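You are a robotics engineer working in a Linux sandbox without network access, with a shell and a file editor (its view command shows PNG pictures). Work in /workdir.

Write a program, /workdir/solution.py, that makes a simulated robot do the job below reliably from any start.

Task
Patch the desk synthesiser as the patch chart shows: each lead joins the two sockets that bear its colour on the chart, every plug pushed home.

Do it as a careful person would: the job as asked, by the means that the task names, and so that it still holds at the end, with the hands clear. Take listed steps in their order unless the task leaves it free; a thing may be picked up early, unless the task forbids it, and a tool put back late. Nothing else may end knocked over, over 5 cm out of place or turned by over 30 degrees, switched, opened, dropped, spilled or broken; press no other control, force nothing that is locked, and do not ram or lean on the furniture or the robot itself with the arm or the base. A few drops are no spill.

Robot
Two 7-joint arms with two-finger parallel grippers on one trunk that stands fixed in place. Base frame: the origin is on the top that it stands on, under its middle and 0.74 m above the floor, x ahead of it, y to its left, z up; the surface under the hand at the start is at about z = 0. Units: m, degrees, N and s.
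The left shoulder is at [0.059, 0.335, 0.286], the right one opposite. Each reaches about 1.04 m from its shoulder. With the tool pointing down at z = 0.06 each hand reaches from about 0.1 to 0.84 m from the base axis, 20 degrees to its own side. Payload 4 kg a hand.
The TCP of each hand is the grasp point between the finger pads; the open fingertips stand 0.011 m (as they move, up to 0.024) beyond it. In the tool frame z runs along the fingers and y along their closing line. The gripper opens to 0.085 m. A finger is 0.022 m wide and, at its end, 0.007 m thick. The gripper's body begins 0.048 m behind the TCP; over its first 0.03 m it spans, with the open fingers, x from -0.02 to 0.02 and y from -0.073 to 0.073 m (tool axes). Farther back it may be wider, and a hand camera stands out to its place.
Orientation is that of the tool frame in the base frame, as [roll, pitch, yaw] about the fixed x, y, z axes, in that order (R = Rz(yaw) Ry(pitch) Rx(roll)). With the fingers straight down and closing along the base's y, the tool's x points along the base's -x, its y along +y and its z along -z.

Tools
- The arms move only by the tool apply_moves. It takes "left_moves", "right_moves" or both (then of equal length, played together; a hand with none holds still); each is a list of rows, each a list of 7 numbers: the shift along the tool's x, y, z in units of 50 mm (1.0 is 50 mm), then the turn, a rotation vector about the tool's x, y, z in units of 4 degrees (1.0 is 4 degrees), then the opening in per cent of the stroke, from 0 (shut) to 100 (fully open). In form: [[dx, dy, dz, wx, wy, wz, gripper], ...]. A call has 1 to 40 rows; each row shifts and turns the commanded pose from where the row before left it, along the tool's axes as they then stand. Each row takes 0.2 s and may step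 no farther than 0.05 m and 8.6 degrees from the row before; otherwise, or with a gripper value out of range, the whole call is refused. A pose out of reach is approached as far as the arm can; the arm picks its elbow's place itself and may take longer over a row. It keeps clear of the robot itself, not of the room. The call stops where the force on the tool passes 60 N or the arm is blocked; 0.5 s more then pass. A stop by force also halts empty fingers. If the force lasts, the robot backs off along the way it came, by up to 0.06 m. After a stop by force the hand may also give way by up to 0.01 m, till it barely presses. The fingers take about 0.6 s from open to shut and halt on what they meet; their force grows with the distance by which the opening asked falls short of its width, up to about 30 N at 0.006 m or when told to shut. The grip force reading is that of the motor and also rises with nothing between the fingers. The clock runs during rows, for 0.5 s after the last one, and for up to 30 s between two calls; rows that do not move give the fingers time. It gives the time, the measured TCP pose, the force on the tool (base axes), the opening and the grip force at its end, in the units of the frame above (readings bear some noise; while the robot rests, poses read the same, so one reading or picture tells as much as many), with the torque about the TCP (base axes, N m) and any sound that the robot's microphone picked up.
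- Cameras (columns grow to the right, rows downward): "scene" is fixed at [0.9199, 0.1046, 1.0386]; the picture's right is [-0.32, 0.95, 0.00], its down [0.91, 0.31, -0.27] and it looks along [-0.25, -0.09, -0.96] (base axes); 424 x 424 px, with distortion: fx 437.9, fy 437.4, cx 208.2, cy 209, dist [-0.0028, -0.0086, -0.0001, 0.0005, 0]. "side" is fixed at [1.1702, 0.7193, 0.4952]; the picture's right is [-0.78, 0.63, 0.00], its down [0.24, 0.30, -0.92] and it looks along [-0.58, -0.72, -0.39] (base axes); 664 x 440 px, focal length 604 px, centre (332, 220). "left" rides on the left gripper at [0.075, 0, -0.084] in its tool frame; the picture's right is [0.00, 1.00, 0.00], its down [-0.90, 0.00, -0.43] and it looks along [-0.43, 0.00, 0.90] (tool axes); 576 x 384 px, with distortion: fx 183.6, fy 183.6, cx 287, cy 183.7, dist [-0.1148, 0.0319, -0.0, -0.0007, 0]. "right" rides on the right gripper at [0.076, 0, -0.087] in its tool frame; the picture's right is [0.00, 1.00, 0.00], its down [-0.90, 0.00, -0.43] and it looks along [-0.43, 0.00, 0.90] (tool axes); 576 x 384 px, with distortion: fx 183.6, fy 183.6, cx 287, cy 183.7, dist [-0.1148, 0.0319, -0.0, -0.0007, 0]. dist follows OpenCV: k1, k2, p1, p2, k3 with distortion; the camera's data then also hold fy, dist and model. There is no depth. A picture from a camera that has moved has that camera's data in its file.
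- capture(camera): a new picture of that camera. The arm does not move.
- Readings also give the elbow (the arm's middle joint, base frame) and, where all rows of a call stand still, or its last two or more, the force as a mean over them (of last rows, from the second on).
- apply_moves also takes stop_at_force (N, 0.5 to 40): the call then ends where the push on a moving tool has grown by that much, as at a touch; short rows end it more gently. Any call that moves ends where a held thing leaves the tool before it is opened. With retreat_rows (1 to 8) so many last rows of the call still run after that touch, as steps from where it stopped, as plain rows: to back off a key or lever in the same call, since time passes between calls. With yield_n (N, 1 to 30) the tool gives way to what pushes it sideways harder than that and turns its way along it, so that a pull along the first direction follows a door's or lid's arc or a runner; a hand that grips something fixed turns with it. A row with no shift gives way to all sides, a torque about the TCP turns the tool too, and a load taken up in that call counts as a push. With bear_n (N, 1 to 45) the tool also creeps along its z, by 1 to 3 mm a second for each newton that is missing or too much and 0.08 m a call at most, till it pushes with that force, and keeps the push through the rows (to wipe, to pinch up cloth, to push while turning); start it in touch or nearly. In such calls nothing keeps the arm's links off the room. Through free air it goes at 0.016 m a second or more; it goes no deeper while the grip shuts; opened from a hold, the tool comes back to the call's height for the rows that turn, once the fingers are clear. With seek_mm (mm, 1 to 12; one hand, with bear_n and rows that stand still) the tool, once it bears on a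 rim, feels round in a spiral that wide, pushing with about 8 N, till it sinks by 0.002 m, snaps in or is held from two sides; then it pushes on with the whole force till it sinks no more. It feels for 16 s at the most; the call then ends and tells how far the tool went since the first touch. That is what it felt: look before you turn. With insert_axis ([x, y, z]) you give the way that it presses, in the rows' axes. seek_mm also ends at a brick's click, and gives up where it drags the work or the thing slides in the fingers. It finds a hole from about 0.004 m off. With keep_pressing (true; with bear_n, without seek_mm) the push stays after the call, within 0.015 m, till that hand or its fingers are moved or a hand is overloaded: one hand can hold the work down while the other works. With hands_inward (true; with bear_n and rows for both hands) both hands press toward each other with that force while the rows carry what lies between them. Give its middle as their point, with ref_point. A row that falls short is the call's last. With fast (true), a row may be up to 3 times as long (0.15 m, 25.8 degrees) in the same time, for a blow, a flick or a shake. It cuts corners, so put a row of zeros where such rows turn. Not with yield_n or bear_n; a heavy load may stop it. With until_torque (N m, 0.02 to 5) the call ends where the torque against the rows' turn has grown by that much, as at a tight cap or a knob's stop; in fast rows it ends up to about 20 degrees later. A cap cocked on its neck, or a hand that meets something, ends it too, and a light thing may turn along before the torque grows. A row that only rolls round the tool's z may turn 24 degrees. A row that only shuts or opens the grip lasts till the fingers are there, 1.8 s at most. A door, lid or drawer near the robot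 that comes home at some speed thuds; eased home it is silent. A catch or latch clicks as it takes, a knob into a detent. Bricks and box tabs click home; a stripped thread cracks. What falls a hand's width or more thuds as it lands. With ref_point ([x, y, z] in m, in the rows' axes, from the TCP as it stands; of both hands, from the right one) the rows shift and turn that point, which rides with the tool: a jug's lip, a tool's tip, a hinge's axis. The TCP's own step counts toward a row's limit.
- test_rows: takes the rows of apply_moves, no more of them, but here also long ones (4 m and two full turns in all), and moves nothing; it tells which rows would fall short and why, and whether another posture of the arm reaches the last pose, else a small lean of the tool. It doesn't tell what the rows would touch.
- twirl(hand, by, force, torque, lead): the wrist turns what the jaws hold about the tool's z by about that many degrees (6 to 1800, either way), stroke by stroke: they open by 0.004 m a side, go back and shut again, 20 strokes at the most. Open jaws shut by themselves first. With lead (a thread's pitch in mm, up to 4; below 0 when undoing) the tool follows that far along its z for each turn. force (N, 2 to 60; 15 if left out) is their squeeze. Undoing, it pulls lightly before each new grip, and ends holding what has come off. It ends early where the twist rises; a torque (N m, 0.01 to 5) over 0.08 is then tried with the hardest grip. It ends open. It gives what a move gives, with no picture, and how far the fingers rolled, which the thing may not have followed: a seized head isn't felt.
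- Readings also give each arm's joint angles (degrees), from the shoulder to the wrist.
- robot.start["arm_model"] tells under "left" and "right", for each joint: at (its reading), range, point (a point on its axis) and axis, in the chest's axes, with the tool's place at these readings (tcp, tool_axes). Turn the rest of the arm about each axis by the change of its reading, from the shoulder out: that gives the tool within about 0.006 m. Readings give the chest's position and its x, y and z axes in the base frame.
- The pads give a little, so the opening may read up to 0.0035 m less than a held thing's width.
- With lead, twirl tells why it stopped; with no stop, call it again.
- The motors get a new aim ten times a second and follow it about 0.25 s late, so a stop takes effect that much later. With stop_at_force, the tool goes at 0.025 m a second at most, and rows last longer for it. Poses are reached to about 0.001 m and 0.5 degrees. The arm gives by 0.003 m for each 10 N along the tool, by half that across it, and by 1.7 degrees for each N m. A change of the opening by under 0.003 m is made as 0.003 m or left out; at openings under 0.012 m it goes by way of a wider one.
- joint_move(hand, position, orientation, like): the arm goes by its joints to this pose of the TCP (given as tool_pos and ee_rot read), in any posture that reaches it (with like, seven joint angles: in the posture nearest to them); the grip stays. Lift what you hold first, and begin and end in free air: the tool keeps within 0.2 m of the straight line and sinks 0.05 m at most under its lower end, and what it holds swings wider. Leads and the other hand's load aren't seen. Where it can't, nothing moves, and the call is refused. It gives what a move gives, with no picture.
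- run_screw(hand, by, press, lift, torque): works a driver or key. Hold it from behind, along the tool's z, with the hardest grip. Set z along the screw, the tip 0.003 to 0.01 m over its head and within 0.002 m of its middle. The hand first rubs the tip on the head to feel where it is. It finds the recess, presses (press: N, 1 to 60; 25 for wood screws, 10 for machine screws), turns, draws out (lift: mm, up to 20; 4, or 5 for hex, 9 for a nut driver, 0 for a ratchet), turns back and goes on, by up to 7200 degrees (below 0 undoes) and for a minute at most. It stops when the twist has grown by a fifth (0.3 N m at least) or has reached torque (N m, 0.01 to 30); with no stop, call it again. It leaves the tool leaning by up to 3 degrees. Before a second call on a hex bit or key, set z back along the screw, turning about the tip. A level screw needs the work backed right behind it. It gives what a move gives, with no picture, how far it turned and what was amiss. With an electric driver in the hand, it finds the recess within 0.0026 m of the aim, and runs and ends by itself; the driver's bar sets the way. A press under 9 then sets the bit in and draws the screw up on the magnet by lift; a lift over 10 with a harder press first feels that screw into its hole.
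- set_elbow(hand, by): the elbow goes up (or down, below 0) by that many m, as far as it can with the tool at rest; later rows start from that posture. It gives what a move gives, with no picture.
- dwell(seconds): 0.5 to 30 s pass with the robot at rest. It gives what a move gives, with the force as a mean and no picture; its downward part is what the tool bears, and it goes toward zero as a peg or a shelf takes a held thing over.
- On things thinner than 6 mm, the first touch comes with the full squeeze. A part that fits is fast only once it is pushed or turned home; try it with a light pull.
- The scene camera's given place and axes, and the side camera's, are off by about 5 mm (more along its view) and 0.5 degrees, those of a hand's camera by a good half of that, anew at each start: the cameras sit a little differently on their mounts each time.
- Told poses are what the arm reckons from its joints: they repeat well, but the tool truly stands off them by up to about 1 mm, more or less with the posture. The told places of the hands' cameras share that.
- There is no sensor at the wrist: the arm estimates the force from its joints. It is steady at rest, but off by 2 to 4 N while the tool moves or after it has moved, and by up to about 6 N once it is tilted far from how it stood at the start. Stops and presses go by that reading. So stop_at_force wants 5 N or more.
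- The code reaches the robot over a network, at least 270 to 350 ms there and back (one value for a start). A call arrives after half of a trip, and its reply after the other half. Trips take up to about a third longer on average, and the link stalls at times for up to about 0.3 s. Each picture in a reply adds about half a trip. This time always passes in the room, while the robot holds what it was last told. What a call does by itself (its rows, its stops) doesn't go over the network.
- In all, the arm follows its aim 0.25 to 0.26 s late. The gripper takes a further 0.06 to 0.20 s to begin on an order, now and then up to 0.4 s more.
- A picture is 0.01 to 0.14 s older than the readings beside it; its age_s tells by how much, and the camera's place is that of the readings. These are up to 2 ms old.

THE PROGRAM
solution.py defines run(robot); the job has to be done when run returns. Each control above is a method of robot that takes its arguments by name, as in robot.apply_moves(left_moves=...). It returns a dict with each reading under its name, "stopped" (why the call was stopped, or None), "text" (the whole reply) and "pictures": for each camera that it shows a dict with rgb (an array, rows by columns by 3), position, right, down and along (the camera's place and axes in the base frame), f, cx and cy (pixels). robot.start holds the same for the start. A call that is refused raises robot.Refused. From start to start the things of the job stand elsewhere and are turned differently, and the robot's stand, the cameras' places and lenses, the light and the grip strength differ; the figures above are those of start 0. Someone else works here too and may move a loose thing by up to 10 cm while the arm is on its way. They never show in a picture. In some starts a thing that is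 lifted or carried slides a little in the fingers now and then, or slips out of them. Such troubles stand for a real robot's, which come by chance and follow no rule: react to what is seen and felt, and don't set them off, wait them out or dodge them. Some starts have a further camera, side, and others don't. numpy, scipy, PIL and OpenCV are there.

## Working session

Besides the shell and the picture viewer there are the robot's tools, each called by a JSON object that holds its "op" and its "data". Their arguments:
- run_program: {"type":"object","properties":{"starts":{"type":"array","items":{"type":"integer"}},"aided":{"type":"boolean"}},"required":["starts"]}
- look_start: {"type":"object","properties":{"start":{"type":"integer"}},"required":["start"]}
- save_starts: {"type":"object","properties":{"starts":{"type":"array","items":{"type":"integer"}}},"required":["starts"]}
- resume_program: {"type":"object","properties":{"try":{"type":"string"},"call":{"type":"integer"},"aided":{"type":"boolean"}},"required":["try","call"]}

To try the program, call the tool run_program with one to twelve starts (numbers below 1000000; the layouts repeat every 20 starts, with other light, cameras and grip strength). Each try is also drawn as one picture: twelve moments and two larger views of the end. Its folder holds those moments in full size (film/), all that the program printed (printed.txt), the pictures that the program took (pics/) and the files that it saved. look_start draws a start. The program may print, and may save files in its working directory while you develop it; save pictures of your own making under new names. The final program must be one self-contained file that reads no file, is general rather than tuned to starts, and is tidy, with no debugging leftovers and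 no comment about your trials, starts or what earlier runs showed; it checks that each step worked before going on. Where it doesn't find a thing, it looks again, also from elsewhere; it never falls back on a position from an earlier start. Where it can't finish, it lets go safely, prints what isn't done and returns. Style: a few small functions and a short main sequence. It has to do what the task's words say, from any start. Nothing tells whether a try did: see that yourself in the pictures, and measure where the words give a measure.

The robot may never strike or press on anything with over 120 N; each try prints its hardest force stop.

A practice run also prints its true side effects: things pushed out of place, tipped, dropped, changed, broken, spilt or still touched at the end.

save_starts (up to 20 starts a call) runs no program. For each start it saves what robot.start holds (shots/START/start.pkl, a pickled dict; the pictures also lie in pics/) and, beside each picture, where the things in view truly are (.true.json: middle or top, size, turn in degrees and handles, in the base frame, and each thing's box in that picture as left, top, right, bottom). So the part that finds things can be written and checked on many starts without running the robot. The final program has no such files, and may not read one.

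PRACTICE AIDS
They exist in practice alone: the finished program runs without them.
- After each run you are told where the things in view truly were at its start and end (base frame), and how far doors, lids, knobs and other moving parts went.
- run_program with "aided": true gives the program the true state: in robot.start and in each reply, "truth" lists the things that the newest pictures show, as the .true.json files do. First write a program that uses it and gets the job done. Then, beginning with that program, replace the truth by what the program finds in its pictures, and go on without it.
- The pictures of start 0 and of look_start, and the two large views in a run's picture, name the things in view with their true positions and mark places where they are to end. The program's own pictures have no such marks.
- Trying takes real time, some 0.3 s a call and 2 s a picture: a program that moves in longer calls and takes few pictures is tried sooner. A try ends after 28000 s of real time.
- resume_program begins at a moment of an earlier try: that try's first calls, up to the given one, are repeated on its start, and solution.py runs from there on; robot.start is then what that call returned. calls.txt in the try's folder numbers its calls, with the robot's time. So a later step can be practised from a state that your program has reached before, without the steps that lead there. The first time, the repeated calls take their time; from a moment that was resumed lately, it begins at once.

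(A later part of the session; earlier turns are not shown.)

```bash
cd /workdir && cat src/d_plugs.py src/e_rig.py
```

```text
# ---------------------------------------------------------------- plugs

# Along a plug from its centre: the tip of the pin and the front of the barrel.
TIP, SHOULDER, BARREL = 0.025, 0.011, 0.005
# Where a plug's colour shows and where it doesn't: (along, across, weight).
PLUG_PATTERN = np.array(
    [(t, 0, 0.05) for t in (-0.028, -0.02, -0.012, -0.004, 0.003, 0.008)]
    + [(t, s * 0.003, 0.7 / 6) for t in (-0.011, -0.002, 0.007) for s in (-1, 1)]
    + [(t, s * w, -0.06) for t, w in ((-0.03, 0.005), (-0.024, 0.006), (-0.011, 0.008), (-0.002, 0.008), (0.007, 0.008))
       for s in (-1, 1)] + [(t, 0, -0.2) for t in (0.015, 0.02)])


def hue_leeway(colour):
    """How many degrees a hue may differ from a lead's before it is nearer another's."""
    return min([25] + [abs((HUES[other] - HUES[colour] + 180) % 360 - 180) / 2 for other in HUES if other != colour])


def tint(view, colour):
    """How surely each pixel shows a lead of this colour, from 0 to 1."""
    top = view.rgb.max(axis=2)
    saturation = np.ptp(view.rgb, axis=2) / (top + 0.05)
    floor = 0.3 if colour in ("red", "orange", "yellow") else 0.15
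    near = (hue_leeway(colour) - hue_gap(view.rgb, colour)) / 5 + 0.5
    return np.clip((saturation - floor) / 0.3, 0, 1) * np.clip(near, 0, 1)


def search_plugs(views, colour, centres, directions):
    """The plugs among these centres and directions that all views agree on: [(score, pose)], best first."""
    tints = [tint(view, colour) for view in views]
    for view, image in zip(views, tints):
        centres = centres[view.sample(image, centres, 0) > 0.3]
    if len(centres) > 1500:
        ring = lattice(*[[-0.01, 0, 0.01]] * 3)
        spill = sum(view.sample(image, centres[:, None] + ring, 0).mean(axis=1) - view.sample(image, centres, 0)
                    for view, image in zip(views, tints))
        centres = centres[np.argsort(spill)[:1500]]
    along, across, weights = PLUG_PATTERN.T
    score = np.zeros((len(centres), len(directions)))
    for view, image in zip(views, tints):
        sideways = np.cross(directions, (centres - view.place)[:, None])
        sideways /= np.linalg.norm(sideways, axis=-1, keepdims=True) + 1e-9
        points = (centres[:, None, None] + along[:, None] * directions[:, None]
                  + across[:, None] * sideways[:, :, None])
        score += view.sample(image, points, 0) @ weights / len(views)
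    found = []
    while score.size and score.max() > 0.2 and len(found) < 8:
        i, j = np.unravel_index(score.argmax(), score.shape)
        found.append((score[i, j], (centres[i], directions[j])))
        offsets = centres - centres[i]
        lengthwise = np.clip(offsets @ directions[j], -0.025, 0.012)
        score[np.linalg.norm(offsets - lengthwise[:, None] * directions[j], axis=1) < 0.008] = 0
    return found


def behind_fingers(view, points, grips):
    """Which points the fingers hide. A grip is (tool pose, width)."""
    way = view.place - points
    way /= np.linalg.norm(way, axis=1, keepdims=True)
    hidden = np.zeros(len(points), bool)
    for (position, axes), width in grips:
        x, y, z = ((points[:, None] + np.arange(0, 0.05, 0.001)[:, None] * way[:, None] - position) @ axes).T
        outward = np.abs(y) - width / 2
        hidden |= ((np.abs(x) < 0.012) & (z < 0.025) & (outward > 0.0008)
                   & (outward < 0.008 + 0.3 * np.maximum(0.01 - z, 0))).any(axis=0)
    return hidden


def silhouette(view, plug):
    """Points on the outline of a plug's coloured body, with the outward normal at each."""
    centre, axis = plug
    sight = unit(centre - view.place)
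    across = unit(np.cross(axis, sight))
    bulge = np.cross(across, axis) * -np.sign(axis @ sight)
    points, normals = [], []
    for sign in (-1, 1):
        for t in (-0.022, -0.019, -0.016, -0.012, -0.008, -0.004, 0.0, 0.003, 0.006, 0.009):
            radius = np.interp(t, [-0.025, -0.014, -0.0139], [0.00225, 0.00425, BARREL])
            points.append(centre + t * axis + sign * radius * across)
            normals.append(sign * across)
        for angle in (0.7, 0.95):
            points.append(centre + SHOULDER * axis + BARREL * (sign * np.cos(angle) * across + np.sin(angle) * bulge))
            normals.append(sign * unit(np.cross(sight, np.cos(angle) * bulge - sign * np.sin(angle) * across)))
            normals[-1] *= np.sign(normals[-1] @ axis)
    return np.array(points), np.array(normals)


def find_edges(view, colour, plug, grips, reach):
    """Where the colour ends near a plug's expected outline: (outline points, normals, offsets, doubts)."""
    points, normals = silhouette(view, plug)
    pixel = 0.001 / np.linalg.norm(view.project(points + 0.001 * normals) - view.project(points), axis=1).clip(0.1)
    offsets = np.linspace(-1, 1, 41) * (reach + 2 * pixel)[:, None]
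    rgb = view.sample(view.rgb, points[:, None] + offsets[..., None] * normals[:, None], 0)
    chroma = np.ptp(rgb, axis=2) * np.clip(2 - hue_gap(rgb, colour) / hue_leeway(colour), 0, 1)
    fall = np.maximum(-np.gradient(chroma, axis=1), 0)
    peak = np.take_along_axis(offsets, fall.argmax(axis=1)[:, None], 1)
    fall *= np.abs(offsets - peak) < 1.6 * pixel[:, None]
    found = (fall * offsets).sum(axis=1) / (fall.sum(axis=1) + 1e-6)
    inside = view.sample(tint(view, colour), points + (found - 1.5 * pixel)[:, None] * normals, 0)
    good = (fall.sum(axis=1) > 0.04) & (inside > 0.4) & (np.abs(found) < reach) & ~behind_fingers(view, points, grips)
    return points[good], normals[good], found[good], 0.4 * pixel[good]


def fit_plug(views, colour, plug, firm_axis, spread, grips=()):
    """Refine a plug's pose by its outline. Gives the pose and, for each view, how many edges agree.

    spread tells how far it may be off: across firm_axis, along firm_axis, along the plug,
    turned about firm_axis and turned toward it.
    """
    axes = frame(plug[1], firm_axis)[:, [1, 0, 2]] * [-1, 1, 1]

    def placed(x):
        return plug[0] + axes @ x[:3], axes @ turn([x[4], x[3], 0])
    x = np.zeros(5)
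    for reach in (0.004, 0.003, 0.002, 0.0012):
        centre, now = placed(x)
        edges = [find_edges(view, colour, (centre, now[:, 2]), grips, reach) for view in views]
        points, normals, offsets, doubts = (np.concatenate(part) for part in zip(*edges))
        local = (points - centre) @ now

        def misfit(x):
            centre, now = placed(x)
            return (np.sum((centre + local @ now.T - points) * normals, axis=1) - offsets) / doubts
        x = solve(misfit, spread)
    centre, now = placed(x)
    agree = np.split(np.abs(misfit(x)) < 2.5, np.cumsum([len(part[0]) for part in edges])[:-1])
    return (centre, now[:, 2]), [int(part.sum()) for part in agree]


# ---------------------------------------------------------------- arms

def leaning(azimuth, lean):
    """Tool axes with the camera toward the azimuth and the wrist leaning that way by lean."""
    return frame(-np.cos(lean) * UP - np.sin(lean) * heading(azimuth), heading(azimuth))


def tilt_and_roll(hand, axes):
    """Tool axes as a tilt from straight down and the camera's azimuth, counted the way the wrist can turn."""
    tilt = Rotation.align_vectors([axes[:, 2]], [-UP])[0].as_rotvec()
    x, y, _ = axes[:, 0] @ turn(tilt)
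    return np.r_[tilt, SIDE[hand] * ((SIDE[hand] * np.arctan2(y, x) - 1.4) % (2 * np.pi) + 1.4)]


def between(hand, start, goal, parts):
    """Poses at these parts of the way from one pose to another."""
    first, last = tilt_and_roll(hand, start[1]), tilt_and_roll(hand, goal[1])
    angles = first + np.outer(parts, last - first)
    return [(start[0] + part * (goal[0] - start[0]), turn(angle[:3]) @ leaning(angle[3], 0))
            for part, angle in zip(parts, angles)]


def hand_balls(half_gap):
    """The hand's outline as balls (x, y, z, radius) in the tool frame."""
    pair = [(x, half_gap + 0.004, z, 0.005) for x in (-0.006, 0.006) for z in (0.019, 0.006)]
    pair += [(0, half_gap + 0.009, -0.012, 0.012), (0, half_gap / 2 + 0.028, -0.036, 0.018),
             (0, 0.048, -0.062, 0.021), (0.055, 0.028, -0.157, 0.022)]
    middle = [(0.078, 0, -0.09, 0.025), (0.045, 0, -0.115, 0.025), (-0.04, 0, -0.09, 0.028)]
    middle += [(0, 0, z, 0.045) for z in np.arange(-0.095, -0.33, -0.04)]
    return np.array(pair + [(x, -y, z, r) for x, y, z, r in pair] + middle)


def arm_strain(hand, shoulder, pose):
    """How awkward a pose is for the arm (0 is easy, over 1 is not to be tried), and its links as balls."""
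    upper, fore = 0.421, 0.314
    wrist = pose[0] - 0.31 * pose[1][:, 2]
    span = np.linalg.norm(wrist - shoulder)
    top, _, line = frame(wrist - shoulder, UP).T
    along = np.clip((upper ** 2 - fore ** 2 + span ** 2) / (2 * span), -upper, upper)
    choices = []
    for swivel in np.radians([15, 25, 35, 45, 60]):
        out = np.cos(swivel) * top + SIDE[hand] * np.sin(swivel) * np.cross(top, line)
        elbow = shoulder + along * line + np.sqrt(upper ** 2 - along ** 2) * out
        forearm = frame(wrist - elbow, -out)
        bend, back = pose[1][:, 2] @ forearm, -forearm[:, 2] @ pose[1]
        twist = np.degrees(np.arctan2(SIDE[hand] * bend[1], bend[0]))
        roll = 180 - np.degrees(np.arctan2(SIDE[hand] * back[1], back[0])) % 360
        excess = np.array([(abs(twist) - 125) / 45, (roll - 130) / 40, (-roll - 20) / 60,
                           (np.degrees(np.arccos(bend[2])) - 95) / 20, (swivel - 0.3) / 0.9,
                           (span - 0.66) / 0.055, (0.36 - span) / 0.08,
                           (0.1 - (elbow - shoulder) @ unit(line * [1, 1, 0])) / 0.1])
        choices.append((np.sum(np.maximum(excess, 0) ** 2), elbow))
    strain, elbow = min(choices, key=lambda choice: choice[0])
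    links = np.vstack([np.linspace(shoulder, elbow, 8), np.linspace(elbow, wrist, 7)])
    return strain, np.c_[links, np.full(len(links), 0.05)]


class Rig:
    """The robot's hands and cameras, moved by poses (position, axes) in the base frame."""

    def __init__(self, robot):
        self.robot, self.last = robot, robot.start
        self.cameras = [name for name in ("scene", "side") if name in robot.start["pictures"]]
        self.opening = {hand: 100 for hand in SIDE}
        self.held = {hand: None for hand in SIDE}
        self.mount = {hand: np.zeros(6) for hand in SIDE}
        self.shoulder = {hand: np.add(robot.start["arm_model"][hand]["point"][1], robot.start["chest position"])
                         for hand in SIDE}

    def pose(self, hand):
        return (np.array(self.last[hand + "_tool_pos"]),
                Rotation.from_euler("xyz", self.last[hand + "_ee_rot"], degrees=True).as_matrix())

    def width(self, hand):
        return self.last[hand + "_gripper_width"]

    def force(self, hand):
        return np.array(self.last[hand + "_contact_force"])

    def look(self, camera):
        view = View(camera, self.robot.capture(camera=camera)["pictures"][camera])
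        return view.shifted(self.mount[camera]) if camera in SIDE else view

    def play(self, rows, **options):
        self.last = self.robot.apply_moves(**{hand + "_moves": rows[hand] for hand in rows}, **options)

    def grip(self, hand, opening):
        self.opening[hand] = opening
        self.play({hand: [[0, 0, 0, 0, 0, 0, opening]]})

    def wait(self, seconds):
        self.last = self.robot.dwell(seconds=seconds)

    def nudge(self, hand, shift, count=1, **options):
        """Shift the commanded position in equal rows, whatever the hand bears on."""
        step = shift @ self.pose(hand)[1] / count / 0.05
        self.play({hand: [[*step.tolist(), 0, 0, 0, self.opening[hand]]] * count}, **options)

    def move(self, goals, speed=0.2):
        """Take hands straight to their goals, starting and ending gently."""
        count = 2
        for hand, (position, axes) in goals.items():
            change = tilt_and_roll(hand, axes) - tilt_and_roll(hand, self.pose(hand)[1])
            angle = np.degrees(np.linalg.norm(change[:3]) + abs(change[3]))
            count = max(count, np.linalg.norm(position - self.pose(hand)[0]) / min(speed, 0.245) / 0.2, angle / 8.4)
        parts = (1 - np.cos(np.linspace(0, np.pi, int(np.ceil(count * np.pi / 2)) + 1))) / 2
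        rows = {}
        for hand, goal in goals.items():
            poses = between(hand, self.pose(hand), goal, parts)
            rows[hand] = [[*((b[0] - a[0]) @ a[1] / 0.05).tolist(),
                           *(Rotation.from_matrix(a[1].T @ b[1]).as_rotvec(degrees=True) / 4).tolist(),
                           self.opening[hand]] for a, b in zip(poses, poses[1:])]
        for first in range(0, len(parts) - 1, 40):
            self.play({hand: rows[hand][first:first + 40] for hand in rows})
            if self.last["stopped"]:
                raise Trouble(f"a move was stopped: {self.last['stopped']}")
        if any(np.linalg.norm(self.pose(hand)[0] - goals[hand][0]) > 0.012 for hand in goals):
            raise Trouble("a hand did not get where it was sent")
```

```bash
cd /workdir && cat src/f_desk.py src/g_pick.py
```

```text
# ---------------------------------------------------------------- keeping clear

def box_gap(points, low, high):
    return np.linalg.norm(np.maximum(np.maximum(low - points, points - high), 0), axis=-1)


def crowding(gaps, radii):
    """A penalty that passes 1 where balls come within a few millimetres of something."""
    return np.sum(2 * np.maximum(1 - (gaps - radii) / np.minimum(0.7 * radii, 0.02), 0) ** 2)


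class Desk:
    """What is known of the job: where the synthesiser and the chart stand, and what is plugged in."""

    def __init__(self, synth, chart):
        self.synth, self.chart = synth, chart
        self.patches, self.seated = {}, set()

    def socket(self, index):
        return to_base(self.synth, SOCKETS[index])

    def gaps(self, points):
        """Distance from each point to the synthesiser, the plugs in it and the chart."""
        local, board = from_base(self.synth, points), from_base(self.chart, points)
        gaps = [box_gap(local, [-0.12, -0.15, 0], [0.075, 0.15, PANEL])]
        gaps += [box_gap(local, knob - 0.008, knob + 0.008) for knob in KNOBS]
        gaps += [box_gap(local, SOCKETS[k] - 0.005, SOCKETS[k] + [0.005, 0.005, 0.05]) for k in self.seated]
        face = board @ [np.sin(CHART_SLANT), 0, np.cos(CHART_SLANT)]
        gaps += [box_gap(np.c_[board, face], [-0.18, -0.215, 0, -1], [0.005, 0.215, 0.265, 0.003])]
        return np.min(gaps, axis=0)

    def under(self, points):
        """The height of the table or the panel at these places."""
        return PANEL * (box_gap(from_base(self.synth, points)[..., :2], [-0.12, -0.15], [0.075, 0.15]) == 0)

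    def hides(self, view, point):
        """Whether the chart or the synthesiser stands between the camera and the point."""
        return (self.gaps(np.linspace(point + 0.01 * UP, view.place, 200)) == 0).sum() > 1


def body(rig, hand, pose, opening=None):
    """Strain and balls of a hand and its arm at a pose."""
    strain, links = arm_strain(hand, rig.shoulder[hand], pose)
    balls = hand_balls(max(0.005, 0.000425 * (rig.opening[hand] if opening is None else opening)))
    return strain, np.vstack([np.c_[balls[:, :3] @ pose[1].T + pose[0], balls[:, 3]], links])


def cost(rig, desk, goals, opening=None, alone=False):
    """Strain and crowding with these hands at their goals and, unless alone, any other where it is."""
    bodies = {hand: body(rig, hand, goals[hand], opening) if hand in goals else body(rig, hand, rig.pose(hand))
              for hand in (goals if alone else SIDE)}
    total = 0
    for hand in goals:
        strain, balls = bodies[hand]
        gaps = desk.gaps(balls[:, :3])
        if not alone:
            others = bodies[OTHER[hand]][1]
            gaps = np.minimum(gaps, (np.linalg.norm(balls[:, None, :3] - others[:, :3], axis=-1) - others[:, 3]).min(axis=1) - 0.015)
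        total += strain + crowding(gaps, balls[:, 3])
    return total


def travel(rig, desk, hand, goal, floor=0.0, speed=0.25):
    """Go to a pose straight, or by way of the lowest level above floor that is clear."""
    start, routes = rig.pose(hand), []
    for level in [floor] + [z for z in (0.16, 0.24, 0.34) if z > floor]:
        stops = [(p + UP * max(level - p[2], 0), axes) for p, axes in (start, goal)]
        worst = max(cost(rig, desk, {hand: pose}) for pose in between(hand, *stops, np.linspace(0.1, 0.9, 9)))
        routes.append((max(worst, 0.8) + level, stops))
    for stop in min(routes, key=lambda route: route[0])[1] + [goal]:
        here = rig.pose(hand)
        if np.linalg.norm(stop[0] - here[0]) > 0.006 or not np.allclose(stop[1], here[1], atol=0.03):
            rig.move({hand: stop}, speed)


def rest_pose(hand):
    return np.array([0.48, 0.5 * SIDE[hand], 0.3]), leaning(np.pi + 1.5 * SIDE[hand], 0)


def park(rig, desk, hand):
    if np.linalg.norm(rig.pose(hand)[0] - rest_pose(hand)[0]) > 0.01:
        travel(rig, desk, hand, rest_pose(hand), floor=0.22)


# ---------------------------------------------------------------- survey

def vantage_views(rig):
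    """Pictures of the whole desk: from the fixed cameras, then from each hand held high."""
    for camera in rig.cameras:
        yield rig.look(camera)
    for x, hand in itertools.product((0.5, 0.58), SIDE):
        rig.move({hand: (np.array([x, 0.1 * SIDE[hand], 0.34]), leaning(np.pi + 1.3 * SIDE[hand], -0.15))})
        view = rig.look(hand)
        rig.move({hand: rest_pose(hand)})
        yield view


def find_desk(rig):
    """Find the synthesiser and the chart, and read the chart."""
    synth = chart = patches = None
    for view in vantage_views(rig):
        if synth is None:
            likeness, stand = find_thing(view, SYNTH_PATTERN)
            synth = stand if likeness > 0.75 else None
        if patches is None:
            likeness, chart = find_thing(view, CHART_PATTERN)
            patches = read_chart(view, chart) if likeness > 0.75 else None
        if synth is not None and patches:
            desk = Desk(synth, chart)
            desk.patches = patches
            return desk
    raise Trouble("the synthesiser or its chart can't be made out")


def calibrate(rig, desk, hand):
    """Look at the sockets from several sides to learn how the hand's camera sits."""
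    side, views = SIDE[hand], []
    for x, y, z, swing, lean in ((0.0, 0.11, 0.17, -75, -10), (0.0, 0.06, 0.15, -45, 5), (0.04, 0.07, 0.15, -10, 5),
                                 (0.02, 0.05, 0.16, 10, 25), (0.02, -0.02, 0.13, 25, 35)):
        options = [(to_base(desk.synth, [x, side * y, z]),
                    leaning(desk.synth[3] + np.pi - side * np.radians(swing + extra), np.radians(lean)))
                   for extra in (0, -15, 15, -30, 30)]
        travel(rig, desk, hand, min(options, key=lambda pose: max(cost(rig, desk, {hand: pose}), 0.4)))
        rig.wait(0.5)
        views.append(rig.look(hand))
    rig.mount[hand], desk.synth = fit_mount(views, desk.synth)
    note("mount", hand, rig.mount[hand], desk.synth)  # DEV
    park(rig, desk, hand)


def survey(rig):
    rig.move({hand: (rig.pose(hand)[0] * [1, 1, 0] + 0.32 * UP, rig.pose(hand)[1]) for hand in SIDE})
    rig.move({hand: rest_pose(hand) for hand in SIDE})
    desk = find_desk(rig)
    for hand in SIDE:
        calibrate(rig, desk, hand)
    return desk


# ---------------------------------------------------------------- picking a lead up

LEVEL_DIRECTIONS = np.array([heading(angle) for angle in np.radians(np.arange(0, 360, 10))])


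def lying_plugs(view, desk, colour, middle, reach, least):
    """Plugs of this colour that lie on the table or the panel within reach of middle."""
    span = np.arange(-reach, reach, 0.002)
    centres = lattice(span + middle[0], span + middle[1], [BARREL])
    centres[:, 2] += desk.under(centres)
    return [plug for score, plug in search_plugs([view], colour, centres, LEVEL_DIRECTIONS)
            if score > least and not desk.hides(view, plug[0])]


def hands_for(desk, point):
    """Both hands, the one on the point's side of the synthesiser first."""
    return sorted(SIDE, key=lambda hand: -SIDE[hand] * from_base(desk.synth, point)[1])


def look_down(rig, desk, hand, point):
    """A picture from straight above a point."""
    options = []
    for swing, lean, height in itertools.product(np.radians([90, 60, 120, 30, 0]), (0, 0.25), (0.2, 0.27)):
        axes = leaning(desk.synth[3] + np.pi + SIDE[hand] * swing, lean)
        options.append((point + height * UP - axes @ [0.075, 0, -0.085], axes))
    travel(rig, desk, hand, min(options, key=lambda pose: max(cost(rig, desk, {hand: pose}), 0.5)), floor=0.15)
    return rig.look(hand)


def likely_places(rig, desk, colour):
    """Places to look for a lead: where the fixed cameras show its colour, then all round the synthesiser."""
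    for camera in rig.cameras:
        yield from (plug[0] for plug in lying_plugs(rig.look(camera), desk, colour, desk.synth, 0.5, 0.5)[:3])
    for y, x in itertools.product((-0.25, 0.25, -0.1, 0.1, -0.42), (0.06, -0.1)):
        yield to_base(desk.synth, [x, y, 0])


def clutter(view, plug):
    """The share of the fingers' way beside a lying plug that other cables take up."""
    across = np.cross(UP, plug[1])
    strip = np.r_[-0.02:-0.007:0.001, 0.008:0.021:0.001]
    rgb = view.sample(view.rgb, plug[0] + lattice(np.arange(-0.014, 0.01, 0.002), strip, [0]) @ [plug[1], across, UP], 0)
    return np.mean(np.ptp(rgb, axis=1) > 0.35 * rgb.max(axis=1) + 0.02)


def hold_for(lean, depth, level):
    """A plug's pose in the tool frame, at this many degrees to the fingers.

    Its axis runs depth inside a corner of the pads, and that corner lies at level along the plug.
    """
    axis = np.array([np.sin(np.radians(lean)), 0, np.cos(np.radians(lean))])
    inward = np.cross([0, np.sign(lean), 0], axis)
    return np.array([-0.011 * np.sign(lean), 0, 0.024]) + depth * inward - level * axis, axis


def pinch_pose(plug, lean):
    """The tool pose that pinches a lying plug, its fingertips just touching what the plug lies on."""
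    centre, axis = hold_for(lean, BARREL, np.interp(abs(lean), [40, 90], [-0.006, -0.013]))
    axes = frame(plug[1], -UP) @ frame(axis, UP).T
    return plug[0] - axes @ centre, axes


def best_pinch(rig, desk, hand, view, plugs):
    """The plug that is easiest to pinch, and how: (cost, plug, lean). At 40 degrees it can go straight in."""
    options = [(cost(rig, desk, {hand: pinch_pose(plug, lean)}, 30) + 20 * clutter(view, plug) + dislike, plug, lean)
               for plug in plugs for lean, dislike in ((40, 0), (65, 1), (90, 1), (-90, 1.2), (-65, 1.4))]
    return min(options, key=lambda option: option[0])


def pinch(rig, desk, hand, colour, plug, lean):
    """Close in on a lying plug, check that it is still there, and grip it."""
    position, axes = pinch_pose(plug, lean)
    rig.opening[hand] = 30
    travel(rig, desk, hand, (position + 0.035 * UP, axes), floor=0.1)
    plug, agree = fit_plug([rig.look(hand)], colour, plug, UP, [0.003, 0.0002, 0.003, 0.15, 0.01],
                           [(rig.pose(hand), rig.width(hand))])
    note("pinch", colour, hand, plug[0], plug[1], agree, lean)  # DEV
    if min(agree) < 10:
        raise Trouble("the plug is no longer where it lay")
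    position, axes = pinch_pose(plug, lean)
    rig.move({hand: (position + 0.008 * UP, axes)})
    rig.move({hand: (position, axes)}, 0.02)
    rig.grip(hand, 0)
    position, axes = rig.pose(hand)
    if not 0.0085 < rig.width(hand) < 0.011:
        rig.grip(hand, 30)
        rig.move({hand: (position + 0.05 * UP, axes)})
        raise Trouble("the plug was not gripped")
    rig.held[hand] = (plug[0] - position) @ axes * [1, 0, 1], unit(plug[1] @ axes * [1, 0, 1])
    rig.move({hand: (position + 0.04 * UP, axes)}, 0.08)
    rig.move({hand: (position + 0.28 * UP, axes)}, 0.15)
    rig.move({hand: (np.array([0.5, position[1], 0.42]), leaning(np.pi + 0.7 * SIDE[hand], 0))}, 0.15)


def pick_up(rig, desk, colour):
    """Find a lead and lift it by one plug."""
    for hand in SIDE:
        park(rig, desk, hand)
    for place in likely_places(rig, desk, colour):
        hand = hands_for(desk, place)[0]
        park(rig, desk, OTHER[hand])
        view = look_down(rig, desk, hand, place)
        plugs = lying_plugs(view, desk, colour, place, 0.16, 0.65)[:2]
        if plugs:
            effort, *how = best_pinch(rig, desk, hand, view, plugs)
            note("best", colour, effort, len(plugs))  # DEV
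            return pinch(rig, desk, hand, colour, *how)
    raise Trouble("the lead can't be found")
```

```bash
cd /workdir && cat src/h_hand.py src/i_insert.py; cat dev/m2.py dev/build.sh dev/hook.py
```

```text
# ---------------------------------------------------------------- taking the plugs tip down

# A plug goes in with the hand leaning, so that its cable passes clear of the hand.
TAKING_HOLD = hold_for(44, 0.008, -0.008)
PUSHING_HOLD = hold_for(40, 0.012, -0.0085)
STEEP_DIRECTIONS = np.array([unit([x, y, -1]) for x in np.arange(-0.45, 0.5, 0.15)
                             for y in np.arange(-0.45, 0.5, 0.15)])


def backward(hand, swing):
    """The azimuth back toward the robot, swung by so many degrees to the hand's own side."""
    return np.pi - SIDE[hand] * np.radians(swing)


def tool_for(plug, toward, hold):
    """The tool pose, leaning toward an azimuth, at which a plug held like this has the given pose."""
    axes = frame(plug[1], heading(toward)) @ frame(hold[1], np.array([1.0, 0, 0])).T
    return plug[0] - axes @ hold[0], axes


def still_held(rig, hand):
    if rig.held[hand] is not None and not 0.006 < rig.width(hand) < 0.012:
        rig.held[hand] = None
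        raise Trouble(f"the plug slipped from the {hand} hand")


def well_held(hold):
    """Whether the pin can be set into a socket without the fingers or the camera meeting the panel."""
    if hold is None:
        return False
    centre, axis = hold
    lowest = (np.array([0.011, 0, 0.024]) - centre) @ axis
    return 28 < np.degrees(np.arctan2(axis[0], axis[2])) < 50 and -0.002 < lowest < 0.014


def hand_over_spot(holder):
    """Where the free plug is to hang: above the leads that are in, and within easy reach of both arms."""
    return np.array([0.55, -0.03 * SIDE[holder], 0.19])


def dangle(rig, holder):
    """The holder's pose from which the free plug hangs at the hand-over spot."""
    axes = leaning(backward(holder, 18), 0.35)
    centre, way = (axes @ part for part in rig.held[holder])
    return hand_over_spot(holder) + 0.07 * unit(way * [1, 1, 0]) + (0.252 + 0.058 * way[2]) * UP - centre, axes


def find_dangling(rig, desk, hand, colour, toward):
    """Look at the dangling plug from two sides. Gives its pose and the views."""
    spot, views, span = hand_over_spot(OTHER[hand]), [], np.arange(-0.09, 0.09, 0.003)
    aside = heading(toward - SIDE[hand] * np.pi / 2)
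    for back, shift, rise in ((0.04, 0.11, 0.09), (0.07, 0, 0.08), (0.1, 0.07, 0.04)):
        rig.move({hand: (spot + back * heading(toward) + shift * aside + rise * UP, leaning(toward, 0.6))})
        views.append(rig.look(hand))
        still_held(rig, OTHER[hand])
        if len(views) > 1:
            rig.look(OTHER[hand])  # DEV
            found = search_plugs(views[-2:], colour, spot + lattice(span, span, span[10:]), STEEP_DIRECTIONS)
            if found: note("dangling", found[0][0], found[0][1][0] - spot)  # DEV
            if found and found[0][0] > 0.5:
                return found[0][1], views[-2:]
    raise Trouble("the dangling plug can't be seen")


def take_dangling(rig, desk, hand, colour):
    """Grip the plug that hangs from the other hand."""
    rig.opening[hand], toward = 50, backward(hand, 50)
    plug, views = find_dangling(rig, desk, hand, colour, toward)
    for back in (0.03, 0):
        plug, agree = fit_plug(views, colour, plug, heading(toward), [0.003, 0.003, 0.003, 0.15, 0.15])
        note("take", hand, plug[0], plug[1], agree)  # DEV
        position, axes = tool_for(plug, toward, TAKING_HOLD)
        rig.move({hand: (position + back * heading(toward), axes)}, 0.05 + 3 * back)
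        views.append(rig.look(hand))
    still_held(rig, OTHER[hand])
    rig.grip(hand, 0)
    rig.look(hand); rig.look(rig.cameras[-1])  # DEV
    if not 0.008 < rig.width(hand) < 0.011:
        rig.grip(hand, 50)
        rig.move({hand: (position - 0.06 * axes[:, 2], axes)})
        raise Trouble("the dangling plug was missed")
    rig.held[hand] = TAKING_HOLD


def side_by_side(rig, place):
    """With both plugs held, bring the hands level, well above the panel on either side of a place."""
    rig.move({hand: (place * [1, 1, 0] + [0, 0.065 * SIDE[hand], 0.23], leaning(backward(hand, 30), 0.65))
              for hand in SIDE}, 0.15)


def hand_over(rig, desk, holder, colour):
    """Let the other plug dangle from the holder and take it, anew if need be, with the other hand."""
    taker, spot = OTHER[holder], hand_over_spot(holder)
    if rig.held[taker] is None:
        rig.move({holder: dangle(rig, holder)}, 0.15)
    else:
        side_by_side(rig, spot)
        low = leaning(backward(taker, 50), 0.7)
        rig.move({holder: dangle(rig, holder), taker: (spot + 0.03 * UP, low)}, 0.15)
        still_held(rig, holder)
        rig.grip(taker, 50)
        rig.held[taker] = None
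        rig.move({taker: (spot - 0.09 * low[:, 2], low)})
        rig.wait(3)
    still_held(rig, holder)
    take_dangling(rig, desk, taker, colour)
    side_by_side(rig, spot)
    rig.look(rig.cameras[-1])  # DEV


def take_both(rig, desk, colour):
    """Go on until each hand holds one of the lead's plugs well."""
    if not any(rig.held.values()):
        pick_up(rig, desk, colour)
    for _ in SIDE:
        if not all(well_held(hold) for hold in rig.held.values()):
            hand_over(rig, desk, max(SIDE, key=lambda h: (well_held(rig.held[h]), rig.held[h] is not None)), colour)


# ---------------------------------------------------------------- plugging in

SWINGS = (30, 20, 40, 10, 50, 0, 60)
TRIAL_OFFSETS = 0.0012 * np.array([(0, 0), (1, 0), (-1, 0), (0, 1), (0, -1), (2, 0), (-2, 0)])


def azimuth(desk, hand, swing):
    """The way a hand leans over the panel: toward its back, and by swing to the hand's own side."""
    return desk.synth[3] + backward(hand, swing)


def held_plug(rig, hand):
    position, axes = rig.pose(hand)
    return position + axes @ rig.held[hand][0], axes @ rig.held[hand][1]


def above(desk, index, height):
    """A plug's pose with its tip this high over a socket."""
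    return desk.socket(index) + (TIP + height) * UP, -UP


def as_seen(rig, view, aligned, hand):
    """The tool's pose as the sockets in its camera's view put it."""
    position, axes = rig.pose(hand)
    change = aligned.axes @ view.axes.T
    return aligned.place + change @ (position - view.place), change @ axes


def measure_hold(rig, desk, hand, colour, watched):
    """Measure how the plug sits in the hand, also with the other camera if watched.

    Gives how far the tool truly stands, as against the sockets, from where the arm reckons it.
    """
    view = rig.look(hand)
    aligned, count = align(view, desk.synth)
    views = [aligned] + ([align(rig.look(OTHER[hand]), desk.synth)[0]] if watched else [])
    position, axes = as_seen(rig, view, aligned, hand)
    hold = rig.held[hand]
    spread = [0.003, 0.0005, 0.003, 0.12, 0.015] if watched else [0.0003, 0.0003, 0.001, 0.01, 0.01]
    plug, agree = fit_plug(views, colour, (position + axes @ hold[0], axes @ hold[1]), axes[:, 1], spread,
                           [((position, axes), rig.width(hand))])
    rig.held[hand] = (plug[0] - position) @ axes, plug[1] @ axes
    error = plug[0] - held_plug(rig, hand)[0]
    note("hold", hand, count, agree, *[np.round([1000 * (h[0] + TIP * h[1]) @ np.cross([0, 1, 0], PUSHING_HOLD[1]), 1000 * (h[0] + TIP * h[1])[1], 1000 * (h[0] + TIP * h[1]) @ PUSHING_HOLD[1], np.degrees(np.arctan2(h[1][0], h[1][2]))], 1) for h in (hold, rig.held[hand])], np.round(error * 1000, 1))  # DEV
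    return error


def formation(rig, desk, hand, index, height, shifts, other_swings):
    """The easiest goals with one hand's plug over a socket and the other hand at one of these shifts from it."""
    other, options = OTHER[hand], []
    for shift, swing, other_swing in itertools.product(shifts, SWINGS, other_swings):
        place = to_base(desk.synth, SOCKETS[index] + np.multiply(shift, [1, SIDE[other], 1]))
        options.append({hand: tool_for(above(desk, index, height), azimuth(desk, hand, swing), rig.held[hand]),
                        other: (place, leaning(azimuth(desk, other, other_swing), 0.65))})
    costs = [cost(rig, desk, goals) + 0.3 * k / len(options) for k, goals in enumerate(options)]
    note("formation", hand, min(costs), int(np.argmin(costs)))  # DEV
    return options[int(np.argmin(costs))]


def inspect(rig, desk, hand, colour, index):
    """Hold the plug over its socket, where both cameras see it, and measure the hold."""
    rig.move(formation(rig, desk, hand, index, 0.085, [(0.035, 0.11, 0.15), (0.045, 0.13, 0.15)], (40, 30, 50)))
    still_held(rig, hand)
    measure_hold(rig, desk, hand, colour, True)


def depth(rig, desk, hand, index, error):
    """How far the pin is in its socket."""
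    centre, axis = held_plug(rig, hand)
    return (desk.socket(index) - centre - error - TIP * axis)[2]


def find_hole(rig, desk, hand, colour, index):
    """Set the pin into its socket, trying lightly round the place seen. Gives the arm's error, or None."""
    toward = np.arctan2(*rig.pose(hand)[1][1::-1, 0])
    error = np.zeros(3)
    for height in (0.012, 0.004):
        rig.move({hand: tool_for((above(desk, index, height)[0] - error, -UP), toward, rig.held[hand])}, 0.08)
        still_held(rig, hand)
        error = measure_hold(rig, desk, hand, colour, False)
    for along, across in TRIAL_OFFSETS:
        aim = above(desk, index, 0.002)[0] - error + along * heading(toward) + across * heading(toward + np.pi / 2)
        for _ in range(3):
            rig.move({hand: tool_for((aim, -UP), toward, rig.held[hand])})
            if np.linalg.norm((held_plug(rig, hand)[0] - aim)[:2]) < 0.0003:
                break
        unloaded = rig.force(hand)
        rig.nudge(hand, -0.006 * UP, 4)
        note("probe", along, across, np.round(1000 * (held_plug(rig, hand)[0] - aim), 1), round(1000 * depth(rig, desk, hand, index, error), 1), np.round(rig.force(hand) - unloaded), np.round(unloaded))  # DEV
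        if depth(rig, desk, hand, index, error) > 0.002:
            return error, unloaded
        rig.nudge(hand, 0.006 * UP, 2)
    raise Trouble("the pin does not find its socket")


def press(rig, hand, unloaded, limit, step):
    """Push down step by step, giving way sideways, up to a force or a snap; then ease off. Tells if it snapped."""
    start, snapped, sent = rig.pose(hand)[0], False, np.zeros(3)
    for _ in range(16):
        load = rig.force(hand) - unloaded
        if snapped or load[2] > limit or rig.pose(hand)[0][2] < start[2] - 0.012:
            break
        shift = 0.0003 * load * [1, 1, 0] - step * UP
        rig.nudge(hand, shift, 2)
        sent += shift
        snapped = "snap" in rig.last["text"]
        note("push", np.round(1000 * (rig.pose(hand)[0] - start), 1), np.round(rig.force(hand) - unloaded), snapped)  # DEV
    rig.nudge(hand, rig.pose(hand)[0] - start - sent, 2)
    return snapped


def regrip(rig, desk, hand, index, error):
    """Let the plug stand in its socket and grip it anew, straight and deep between the pads."""
    toward = np.arctan2(*rig.pose(hand)[1][1::-1, 0])
    rig.grip(hand, 22)
    rig.look(hand)  # DEV
    rig.move({hand: tool_for((above(desk, index, -0.009)[0] - error, -UP), toward, PUSHING_HOLD)}, 0.03)
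    unloaded = rig.force(hand)
    rig.grip(hand, 0)
    note("regrip", rig.width(hand), np.round(rig.force(hand) - unloaded))  # DEV
    rig.held[hand] = PUSHING_HOLD
    still_held(rig, hand)
    return unloaded


def let_go(rig, hand):
    rig.grip(hand, 30)
    rig.held[hand] = None
    position, axes = rig.pose(hand)
    rig.move({hand: (position - 0.07 * axes[:, 2], axes)}, 0.1)


def plug_in(rig, desk, hand, colour, index):
    goals = formation(rig, desk, hand, index, 0.003, [(0.0, 0.13, 0.12), (0.05, 0.12, 0.12)], SWINGS[:4])
    goals[hand] = goals[hand][0] + 0.07 * UP, goals[hand][1]
    rig.move(goals if rig.held[OTHER[hand]] else {hand: goals[hand]})
    error, unloaded = find_hole(rig, desk, hand, colour, index)
    if not press(rig, hand, unloaded, 6, 0.003) and not press(rig, hand, regrip(rig, desk, hand, index, error), 36, 0.003):
        raise Trouble("the plug does not snap in")
    desk.seated.add(index)
    let_go(rig, hand)


def patch(rig, desk, colour):
    sockets = dict(zip(("right", "left"), sorted(desk.patches[colour], key=lambda k: PLACES[k][::-1])))
    take_both(rig, desk, colour)
    side_by_side(rig, to_base(desk.synth, np.mean(SOCKETS[desk.patches[colour]], axis=0)))
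    for hand in ("right", "left"):
        inspect(rig, desk, hand, colour, sockets[hand])
    for hand in ("left", "right"):
        plug_in(rig, desk, hand, colour, sockets[hand])
        if hand == "left":
            park(rig, desk, hand)
        rig.look(rig.cameras[-1])  # DEV


def working_order(patches):
    """Front sockets first, so that the hands don't lean over plugs that are already in."""
    def in_the_way(first, later):
        return sum((PLACES[a][0] < PLACES[b][0]) * max(2 - abs(PLACES[a][1] - PLACES[b][1]), 0)
                   for a in patches[first] for b in patches[later])
    return min(itertools.permutations(sorted(patches, key=lambda colour: -sum(patches[colour]))),
               key=lambda order: sum(in_the_way(*pair) for pair in itertools.combinations(order, 2)))


def run(robot):
    rig = Rig(robot)
    desk = survey(rig)
    note('chart',desk.chart,working_order(desk.patches))
    for colour in working_order(desk.patches):
        note('=====',colour,rig.last['clock'])
        patch(rig,desk,colour)
    for h in SIDE: park(rig,desk,h)
#!/bin/bash
# usage: build.sh main.py [run call]
cd /workdir; cat src/[a-y]_*.py $1 dev/hook.py > solution.py; [ -n "$2" ] && python3 dev/state.py $2 $3 >> solution.py; python3 -c "import solution" ; wc -l solution.py


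import pickle as _pk, sys as _sys, time as _time, traceback as _tb
_LOG=[]
def note(*a): _LOG.append(('note',' '.join(str(np.round(x,4).tolist() if isinstance(x,(np.ndarray,float)) else x) for x in a)))
_OBJ={}
def _keep(cls):
    init=cls.__init__
    def f(s,*a,**k): _OBJ[cls.__name__]=s; init(s,*a,**k)
    cls.__init__=f
_keep(Rig);_keep(Desk)
def _snap(): return _pk.dumps({n:{k:v for k,v in vars(o).items() if k not in('robot','last')} for n,o in _OBJ.items()})
def resume(robot):
    import base64
    st=_pk.loads(base64.b64decode(STATE)); rig=Rig.__new__(Rig); desk=Desk.__new__(Desk)
    vars(rig).update(st['Rig']); vars(desk).update(st['Desk']); rig.robot=robot; _OBJ.update(Rig=rig,Desk=desk); rig.wait(0.5)
    for h in SIDE: note('mount',h,rig.mount[h],desk.synth)
    return rig,desk
class _Spy:
    def __init__(s,r): s.r=r; s.start=r.start; s.Refused=r.Refused; s.n=0; _LOG.append(('start',s.slim(r.start)))
    def slim(s,o):
        o=dict(o); o['pictures']={c:dict(p,rgb=cv2.imencode('.png',p['rgb'])[1]) for c,p in o.get('pictures',{}).items()}; return o
    def __getattr__(s,k):
        def f(**kw):
            o=getattr(s.r,k)(**kw); s.n+=1; st=[]; fr=_sys._getframe(1)
            while fr and len(st)<7: st.append(fr.f_code.co_name); fr=fr.f_back
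            _LOG.append(('call',s.n,k,kw,s.slim(o),st,_snap()))
            if 'truth' in o: s.truth=o['truth']
            return o
        return f
_run=run
def run(robot):
    t=_time.time(); c=_time.process_time()
    try: _run(_Spy(robot))
    except BaseException: note(_tb.format_exc()); print(_tb.format_exc()[-80:])
    finally: note('real',round(_time.time()-t),'cpu',round(_time.process_time()-c)); _pk.dump(_LOG,open('log.pkl','wb'))
```

```bash
cd /workdir && ls runs | tail -12; cat dev/lg.py dev/n.py dev/c.py dev/p.py; cat dev/u9.py; cat dev/u8.py dev/u1.py
```

```text
014_start0
014_start3
014_start4
015_start0
016_start3
017_start0
018_start0
018_start2
018_start3
018_start4
018_start5
018_start7
import sys,pickle,glob,re,os;sys.path.insert(0,'/workdir/dev')
from mont import *
exec(''.join(open(f).read() for f in sorted(glob.glob('/workdir/src/[a-y]_*.py'))))
np.set_printoptions(precision=4,suppress=True,linewidth=200)
def note(*a): pass
def batch(k=-1):
    ds=sorted(glob.glob('/workdir/runs/*'),key=lambda d:(d.split('/')[-1][:3],int(d.split('start')[-1])));ids=sorted({d.split('/')[-1][:3] for d in ds}); i=ids[k] if isinstance(k,int) else k
    return [d for d in ds if d.split('/')[-1][:3]==i]
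def load(d):
    if not os.path.exists(d): d='/workdir/runs/'+d
    return pickle.load(open(d+'/log.pkl','rb'))
def pic(e):
    c=e[3]['camera'];p=dict(e[4]['pictures'][c]);p['rgb']=cv2.imdecode(p['rgb'],1);return c,p
def caps(L):
    out=[];last=L[0][1];mount={h:np.zeros(6) for h in SIDE};synth=None
    for e in L:
        if e[0]=='note':
            m=re.match(r'mount (\w+) (\[.*?\]) (\[.*?\])',e[1])
            if m: mount=dict(mount);mount[m[1]]=np.array(eval(m[2]));synth=np.array(eval(m[3]))
        if e[0]!='call':continue
        if e[2]=='capture': out.append(dict(n=e[1],e=e,cam=e[3]['camera'],st=e[5],last=last,mount=mount,synth=synth,truth=e[4].get('truth')))
        elif 'clock' in e[4]: last=e[4]
    return out
def vw(c):
    cam,p=pic(c['e']);v=View(cam,p);v.raw=p['rgb'];return v.shifted(c['mount'][cam]) if cam in SIDE else v
def pose_of(r,h): return np.array(r[h+'_tool_pos']),Rotation.from_euler('xyz',r[h+'_ee_rot'],degrees=True).as_matrix()
def notes(L): return [e[1] for e in L if e[0]=='note']
from lg import *
for d in (batch() if len(sys.argv)<2 or sys.argv[1]=='last' else [x for x in glob.glob('/workdir/runs/'+sys.argv[1])]):
    L=load(d);print('##',d[-12:]);n=0
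    pat=sys.argv[2] if len(sys.argv)>2 else '.'
    lo,hi=(map(int,sys.argv[3].split(':')) if len(sys.argv)>3 else (0,1e9))
    for e in L:
        if e[0]=='call':
            n=e[1]
            if e[4].get('stopped') and lo<=n<=hi: print(n,'STOP',e[4]['stopped'],e[5][:4])
        elif e[0]=='note' and re.search(pat,e[1]) and lo<=n<=hi:
            t=re.sub(r'np\.float64|array','',e[1]); t=re.sub(r'(\.\d{4})\d+',r'\1',t); t=re.sub(r' +',' ',t)
            print(n,t[-420:] if 'Traceback' in t else t[:260])
# c.py run lo:hi [colour]
from lg import *
L=load(sys.argv[1]);lo,hi=map(int,sys.argv[2].split(':'));col=sys.argv[3] if len(sys.argv)>3 else None
for e in L:
    if e[0]=='call' and lo<=e[1]<=hi:
        r=e[4];s=f"{e[1]} {e[2][:5]} {'<'.join(x for x in e[5][:5] if x not in('play','look','run','patch','move'))[:40]}"
        if 'clock' in r:
            hs=[h for h in SIDE if h+'_moves' in e[3]]
            s+=f" t{r['clock']:.0f}"+''.join(f" {h[0].upper()}{len(e[3][h+'_moves'])} {np.round(np.array(r[h+'_tool_pos'])*1000).astype(int).tolist()} w{r[h+'_gripper_width']*1000:.1f} F{np.round(r[h+'_contact_force']).astype(int).tolist()}"+(f" q{np.round(r[h+'_joint angles']).astype(int).tolist()}" if len(sys.argv)>4 else '') for h in hs)
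            x=[l for l in r['text'].split('\n') if not l.startswith(('left_','right_','chest','clock')) and 'joints allow' not in l]
            if x: s+=' '+' '.join(x)[:200]
        if col and r.get('truth') and e[2]=='capture': s+=' '+str([(np.round(np.array(t['centre'])*1000).astype(int).tolist(),t['tilt']) for t in r['truth'] if t['name']==col+' plug'])
        print(s.replace(', ',','))
# p.py run "calls" cols scale [crop]
from lg import *
ims=[]
for spec in sys.argv[1].split(';'):
    d,sel=spec.split(':');C=caps(load(d));sel=eval(sel)
    for c in C:
        if c['n'] in sel:
            im=pic(c['e'])[1]['rgb'][...,::-1].copy()
            if c['cam']=='side': im=im[56:,88:]
            if len(sys.argv)>4: y0,y1,x0,x1=eval(sys.argv[4]);im=im[y0:y1,x0:x1].copy()
            cv2.putText(im,f"{c['n']}{c['cam'][0]}",(2,12),0,0.45,(255,0,255));ims.append(im)
cv2.imwrite('view/a.png',mont(ims,int(sys.argv[2]),float(sys.argv[3])))
from u8 import *
def tplugs(tr,colour):
    out=[]
    for t in tr or []:
        if t['name']==colour+' plug':
            a,b=np.radians(t['tilt']),np.radians(t['yaw']);out.append((np.array(t['centre']),-(np.sin(a)*heading(b)+np.cos(a)*UP)))
    return out
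def true_synth(L,synth):
    pts={}
    for c in caps(L):
        for t in c['truth'] or []:
            if t['name'].endswith('plug') and abs(t['centre'][2]-0.0635)<0.001 and t['tilt']<3:
                k=np.argmin(np.linalg.norm(to_base(synth,SOCKETS)[:,:2]-t['centre'][:2],axis=1));pts.setdefault(k,[]).append(t['centre'][:2])
    if len(pts)<3: return None
    r=least_squares(lambda x:np.concatenate([to_base(np.r_[x[:2],0,x[2]],SOCKETS[k])[:2]-np.mean(v,0) for k,v in pts.items()])*1000,synth[[0,1,3]])
    return np.r_[r.x[:2],0,r.x[2]]
def colour_at(L):
    col=None;out={}
    for e in L:
        if e[0]=='note' and e[1].startswith('====='): col=e[1].split()[1]
        if e[0]=='call': out[e[1]]=col
    return out
if __name__=='__main__':
  for d in sys.argv[1:]:
    L=load(d);C=caps(L);col=colour_at(L);ts=true_synth(L,C[-1]['synth']);print(d,ts,C[-1]['synth'])
    for k,c in enumerate(C):
        if 'measure_hold' not in c['st']: continue
        watcher=C[k-1]['n']==c['n']-1 and 'measure_hold' in C[k-1]['st']
        if 'inspect' in c['st'] and not watcher: continue
        hand=OTHER[c['cam']] if watcher else c['cam'];own=C[k-1] if watcher else c
        h=state(L,c['n'])['Rig']['held'][hand]
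        v=vw(own);a,cnt=align(v,c['synth']);p0,ax0=pose_of(c['last'],hand);ch=a.axes@v.axes.T;p,ax=a.place+ch@(p0-v.place),ch@ax0
        cen,axis=p+ax@h[0],ax@h[1];T=tplugs(c['truth'],col[c['n']])+tplugs(own['truth'],col[c['n']])
        if not T: continue
        tc,ta=min(T,key=lambda t:np.linalg.norm(t[0]-cen))
        if np.linalg.norm(tc-cen)>0.02: continue
        F=frame(UP,ax[:,0]);R=turn(UP*ts[3]);Rb=turn(UP*c['synth'][3])
        err=(from_base(c['synth'],cen+TIP*axis)-from_base(ts,tc+TIP*ta))@R.T@F*1000
        ea=np.degrees((axis-ta)@F)[:2]
        tt=(tc+TIP*ta-p0)@ax0
        print(c['n'],col[c['n']][:3],hand[0],'W' if watcher else ' ',cnt,'tip err',err.round(1),'tilt err',ea.round(1),'true tip in told tool',np.round(1000*np.array([tt@np.cross([0,1,0],PUSHING_HOLD[1]),tt[1],tt@PUSHING_HOLD[1]]),1))
from u1 import *
def state(L,n):
    e=[e for e in L if e[0]=='call' and e[1]>n][0];return pickle.loads(e[6])
def holdpics(d,lo=0,hi=1e9):
    L=load(d);C=caps(L);out=[]
    for k,c in enumerate(C):
        if 'measure_hold' in c['st'] and lo<=c['n']<=hi:
            watcher=C[k-1]['n']==c['n']-1 and 'measure_hold' in C[k-1]['st']
            hand=OTHER[c['cam']] if watcher else c['cam'];own=C[k-1] if watcher else c
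            last=C[k+1] if (not watcher and 'inspect' in c['st']) else c
            h=state(L,last['n'])['Rig']['held'][hand]
            v=vw(own);a,_=align(v,c['synth']);p,ax=pose_of(c['last'],hand);ch=a.axes@v.axes.T;p,ax=a.place+ch@(p-v.place),ch@ax
            w,cnt=align(vw(c),c['synth']);w.raw=(255*(vw(c).raw/255.)**0.7).astype(np.uint8)
            im=draw(w,(p+ax@h[0],ax@h[1]),3,34);cv2.putText(im,f"{c['n']}{c['cam'][0]} {cnt}",(2,12),0,0.45,(255,0,255));out.append(im)
    return out
if __name__=='__main__':
    cv2.imwrite('view/a.png',mont(holdpics(sys.argv[1],*map(int,sys.argv[2].split(':'))),8,0.9))
from lg import *
import cv2
def draw(v,plug,sc=5,half=45):
    c=v.project(plug[0]);x0,y0=int(c[0]-half),int(c[1]-half)
    im=cv2.copyMakeBorder(v.raw[...,::-1].copy(),100,100,100,100,0)[y0+100:y0+100+2*half,x0+100:x0+100+2*half]
    im=cv2.resize(im,None,fx=sc,fy=sc,interpolation=cv2.INTER_CUBIC)
    pts,_=silhouette(v,plug)
    for p in list(v.project(pts))+[v.project(plug[0]+TIP*plug[1])]:
        cv2.circle(im,(int((p[0]-x0+.5)*sc),int((p[1]-y0+.5)*sc)),1,(0,255,255),-1)
    return im
if __name__=='__main__':
  ims=[]
  for d,ns,plug in (('014_start3',(53,56,58,60),([0.5664, 0.2323, 0.0828],[0.0503, -0.0595, -0.997])),('014_start0',(53,56,58,60),([0.5403, 0.2585, 0.0951],[0.0678, -0.0215, -0.9975])),('014_start0',(72,75,77,79),([0.5784, -0.1809, 0.0405],[-0.2375, -0.1837, -0.9539]))):
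    C={c['n']:c for c in caps(load(d))}
    for n in ns: ims.append(draw(vw(C[n]),(np.array(plug[0]),unit(plug[1])),4,40))
  cv2.imwrite('view/a.png',mont(ims,4,1))
```

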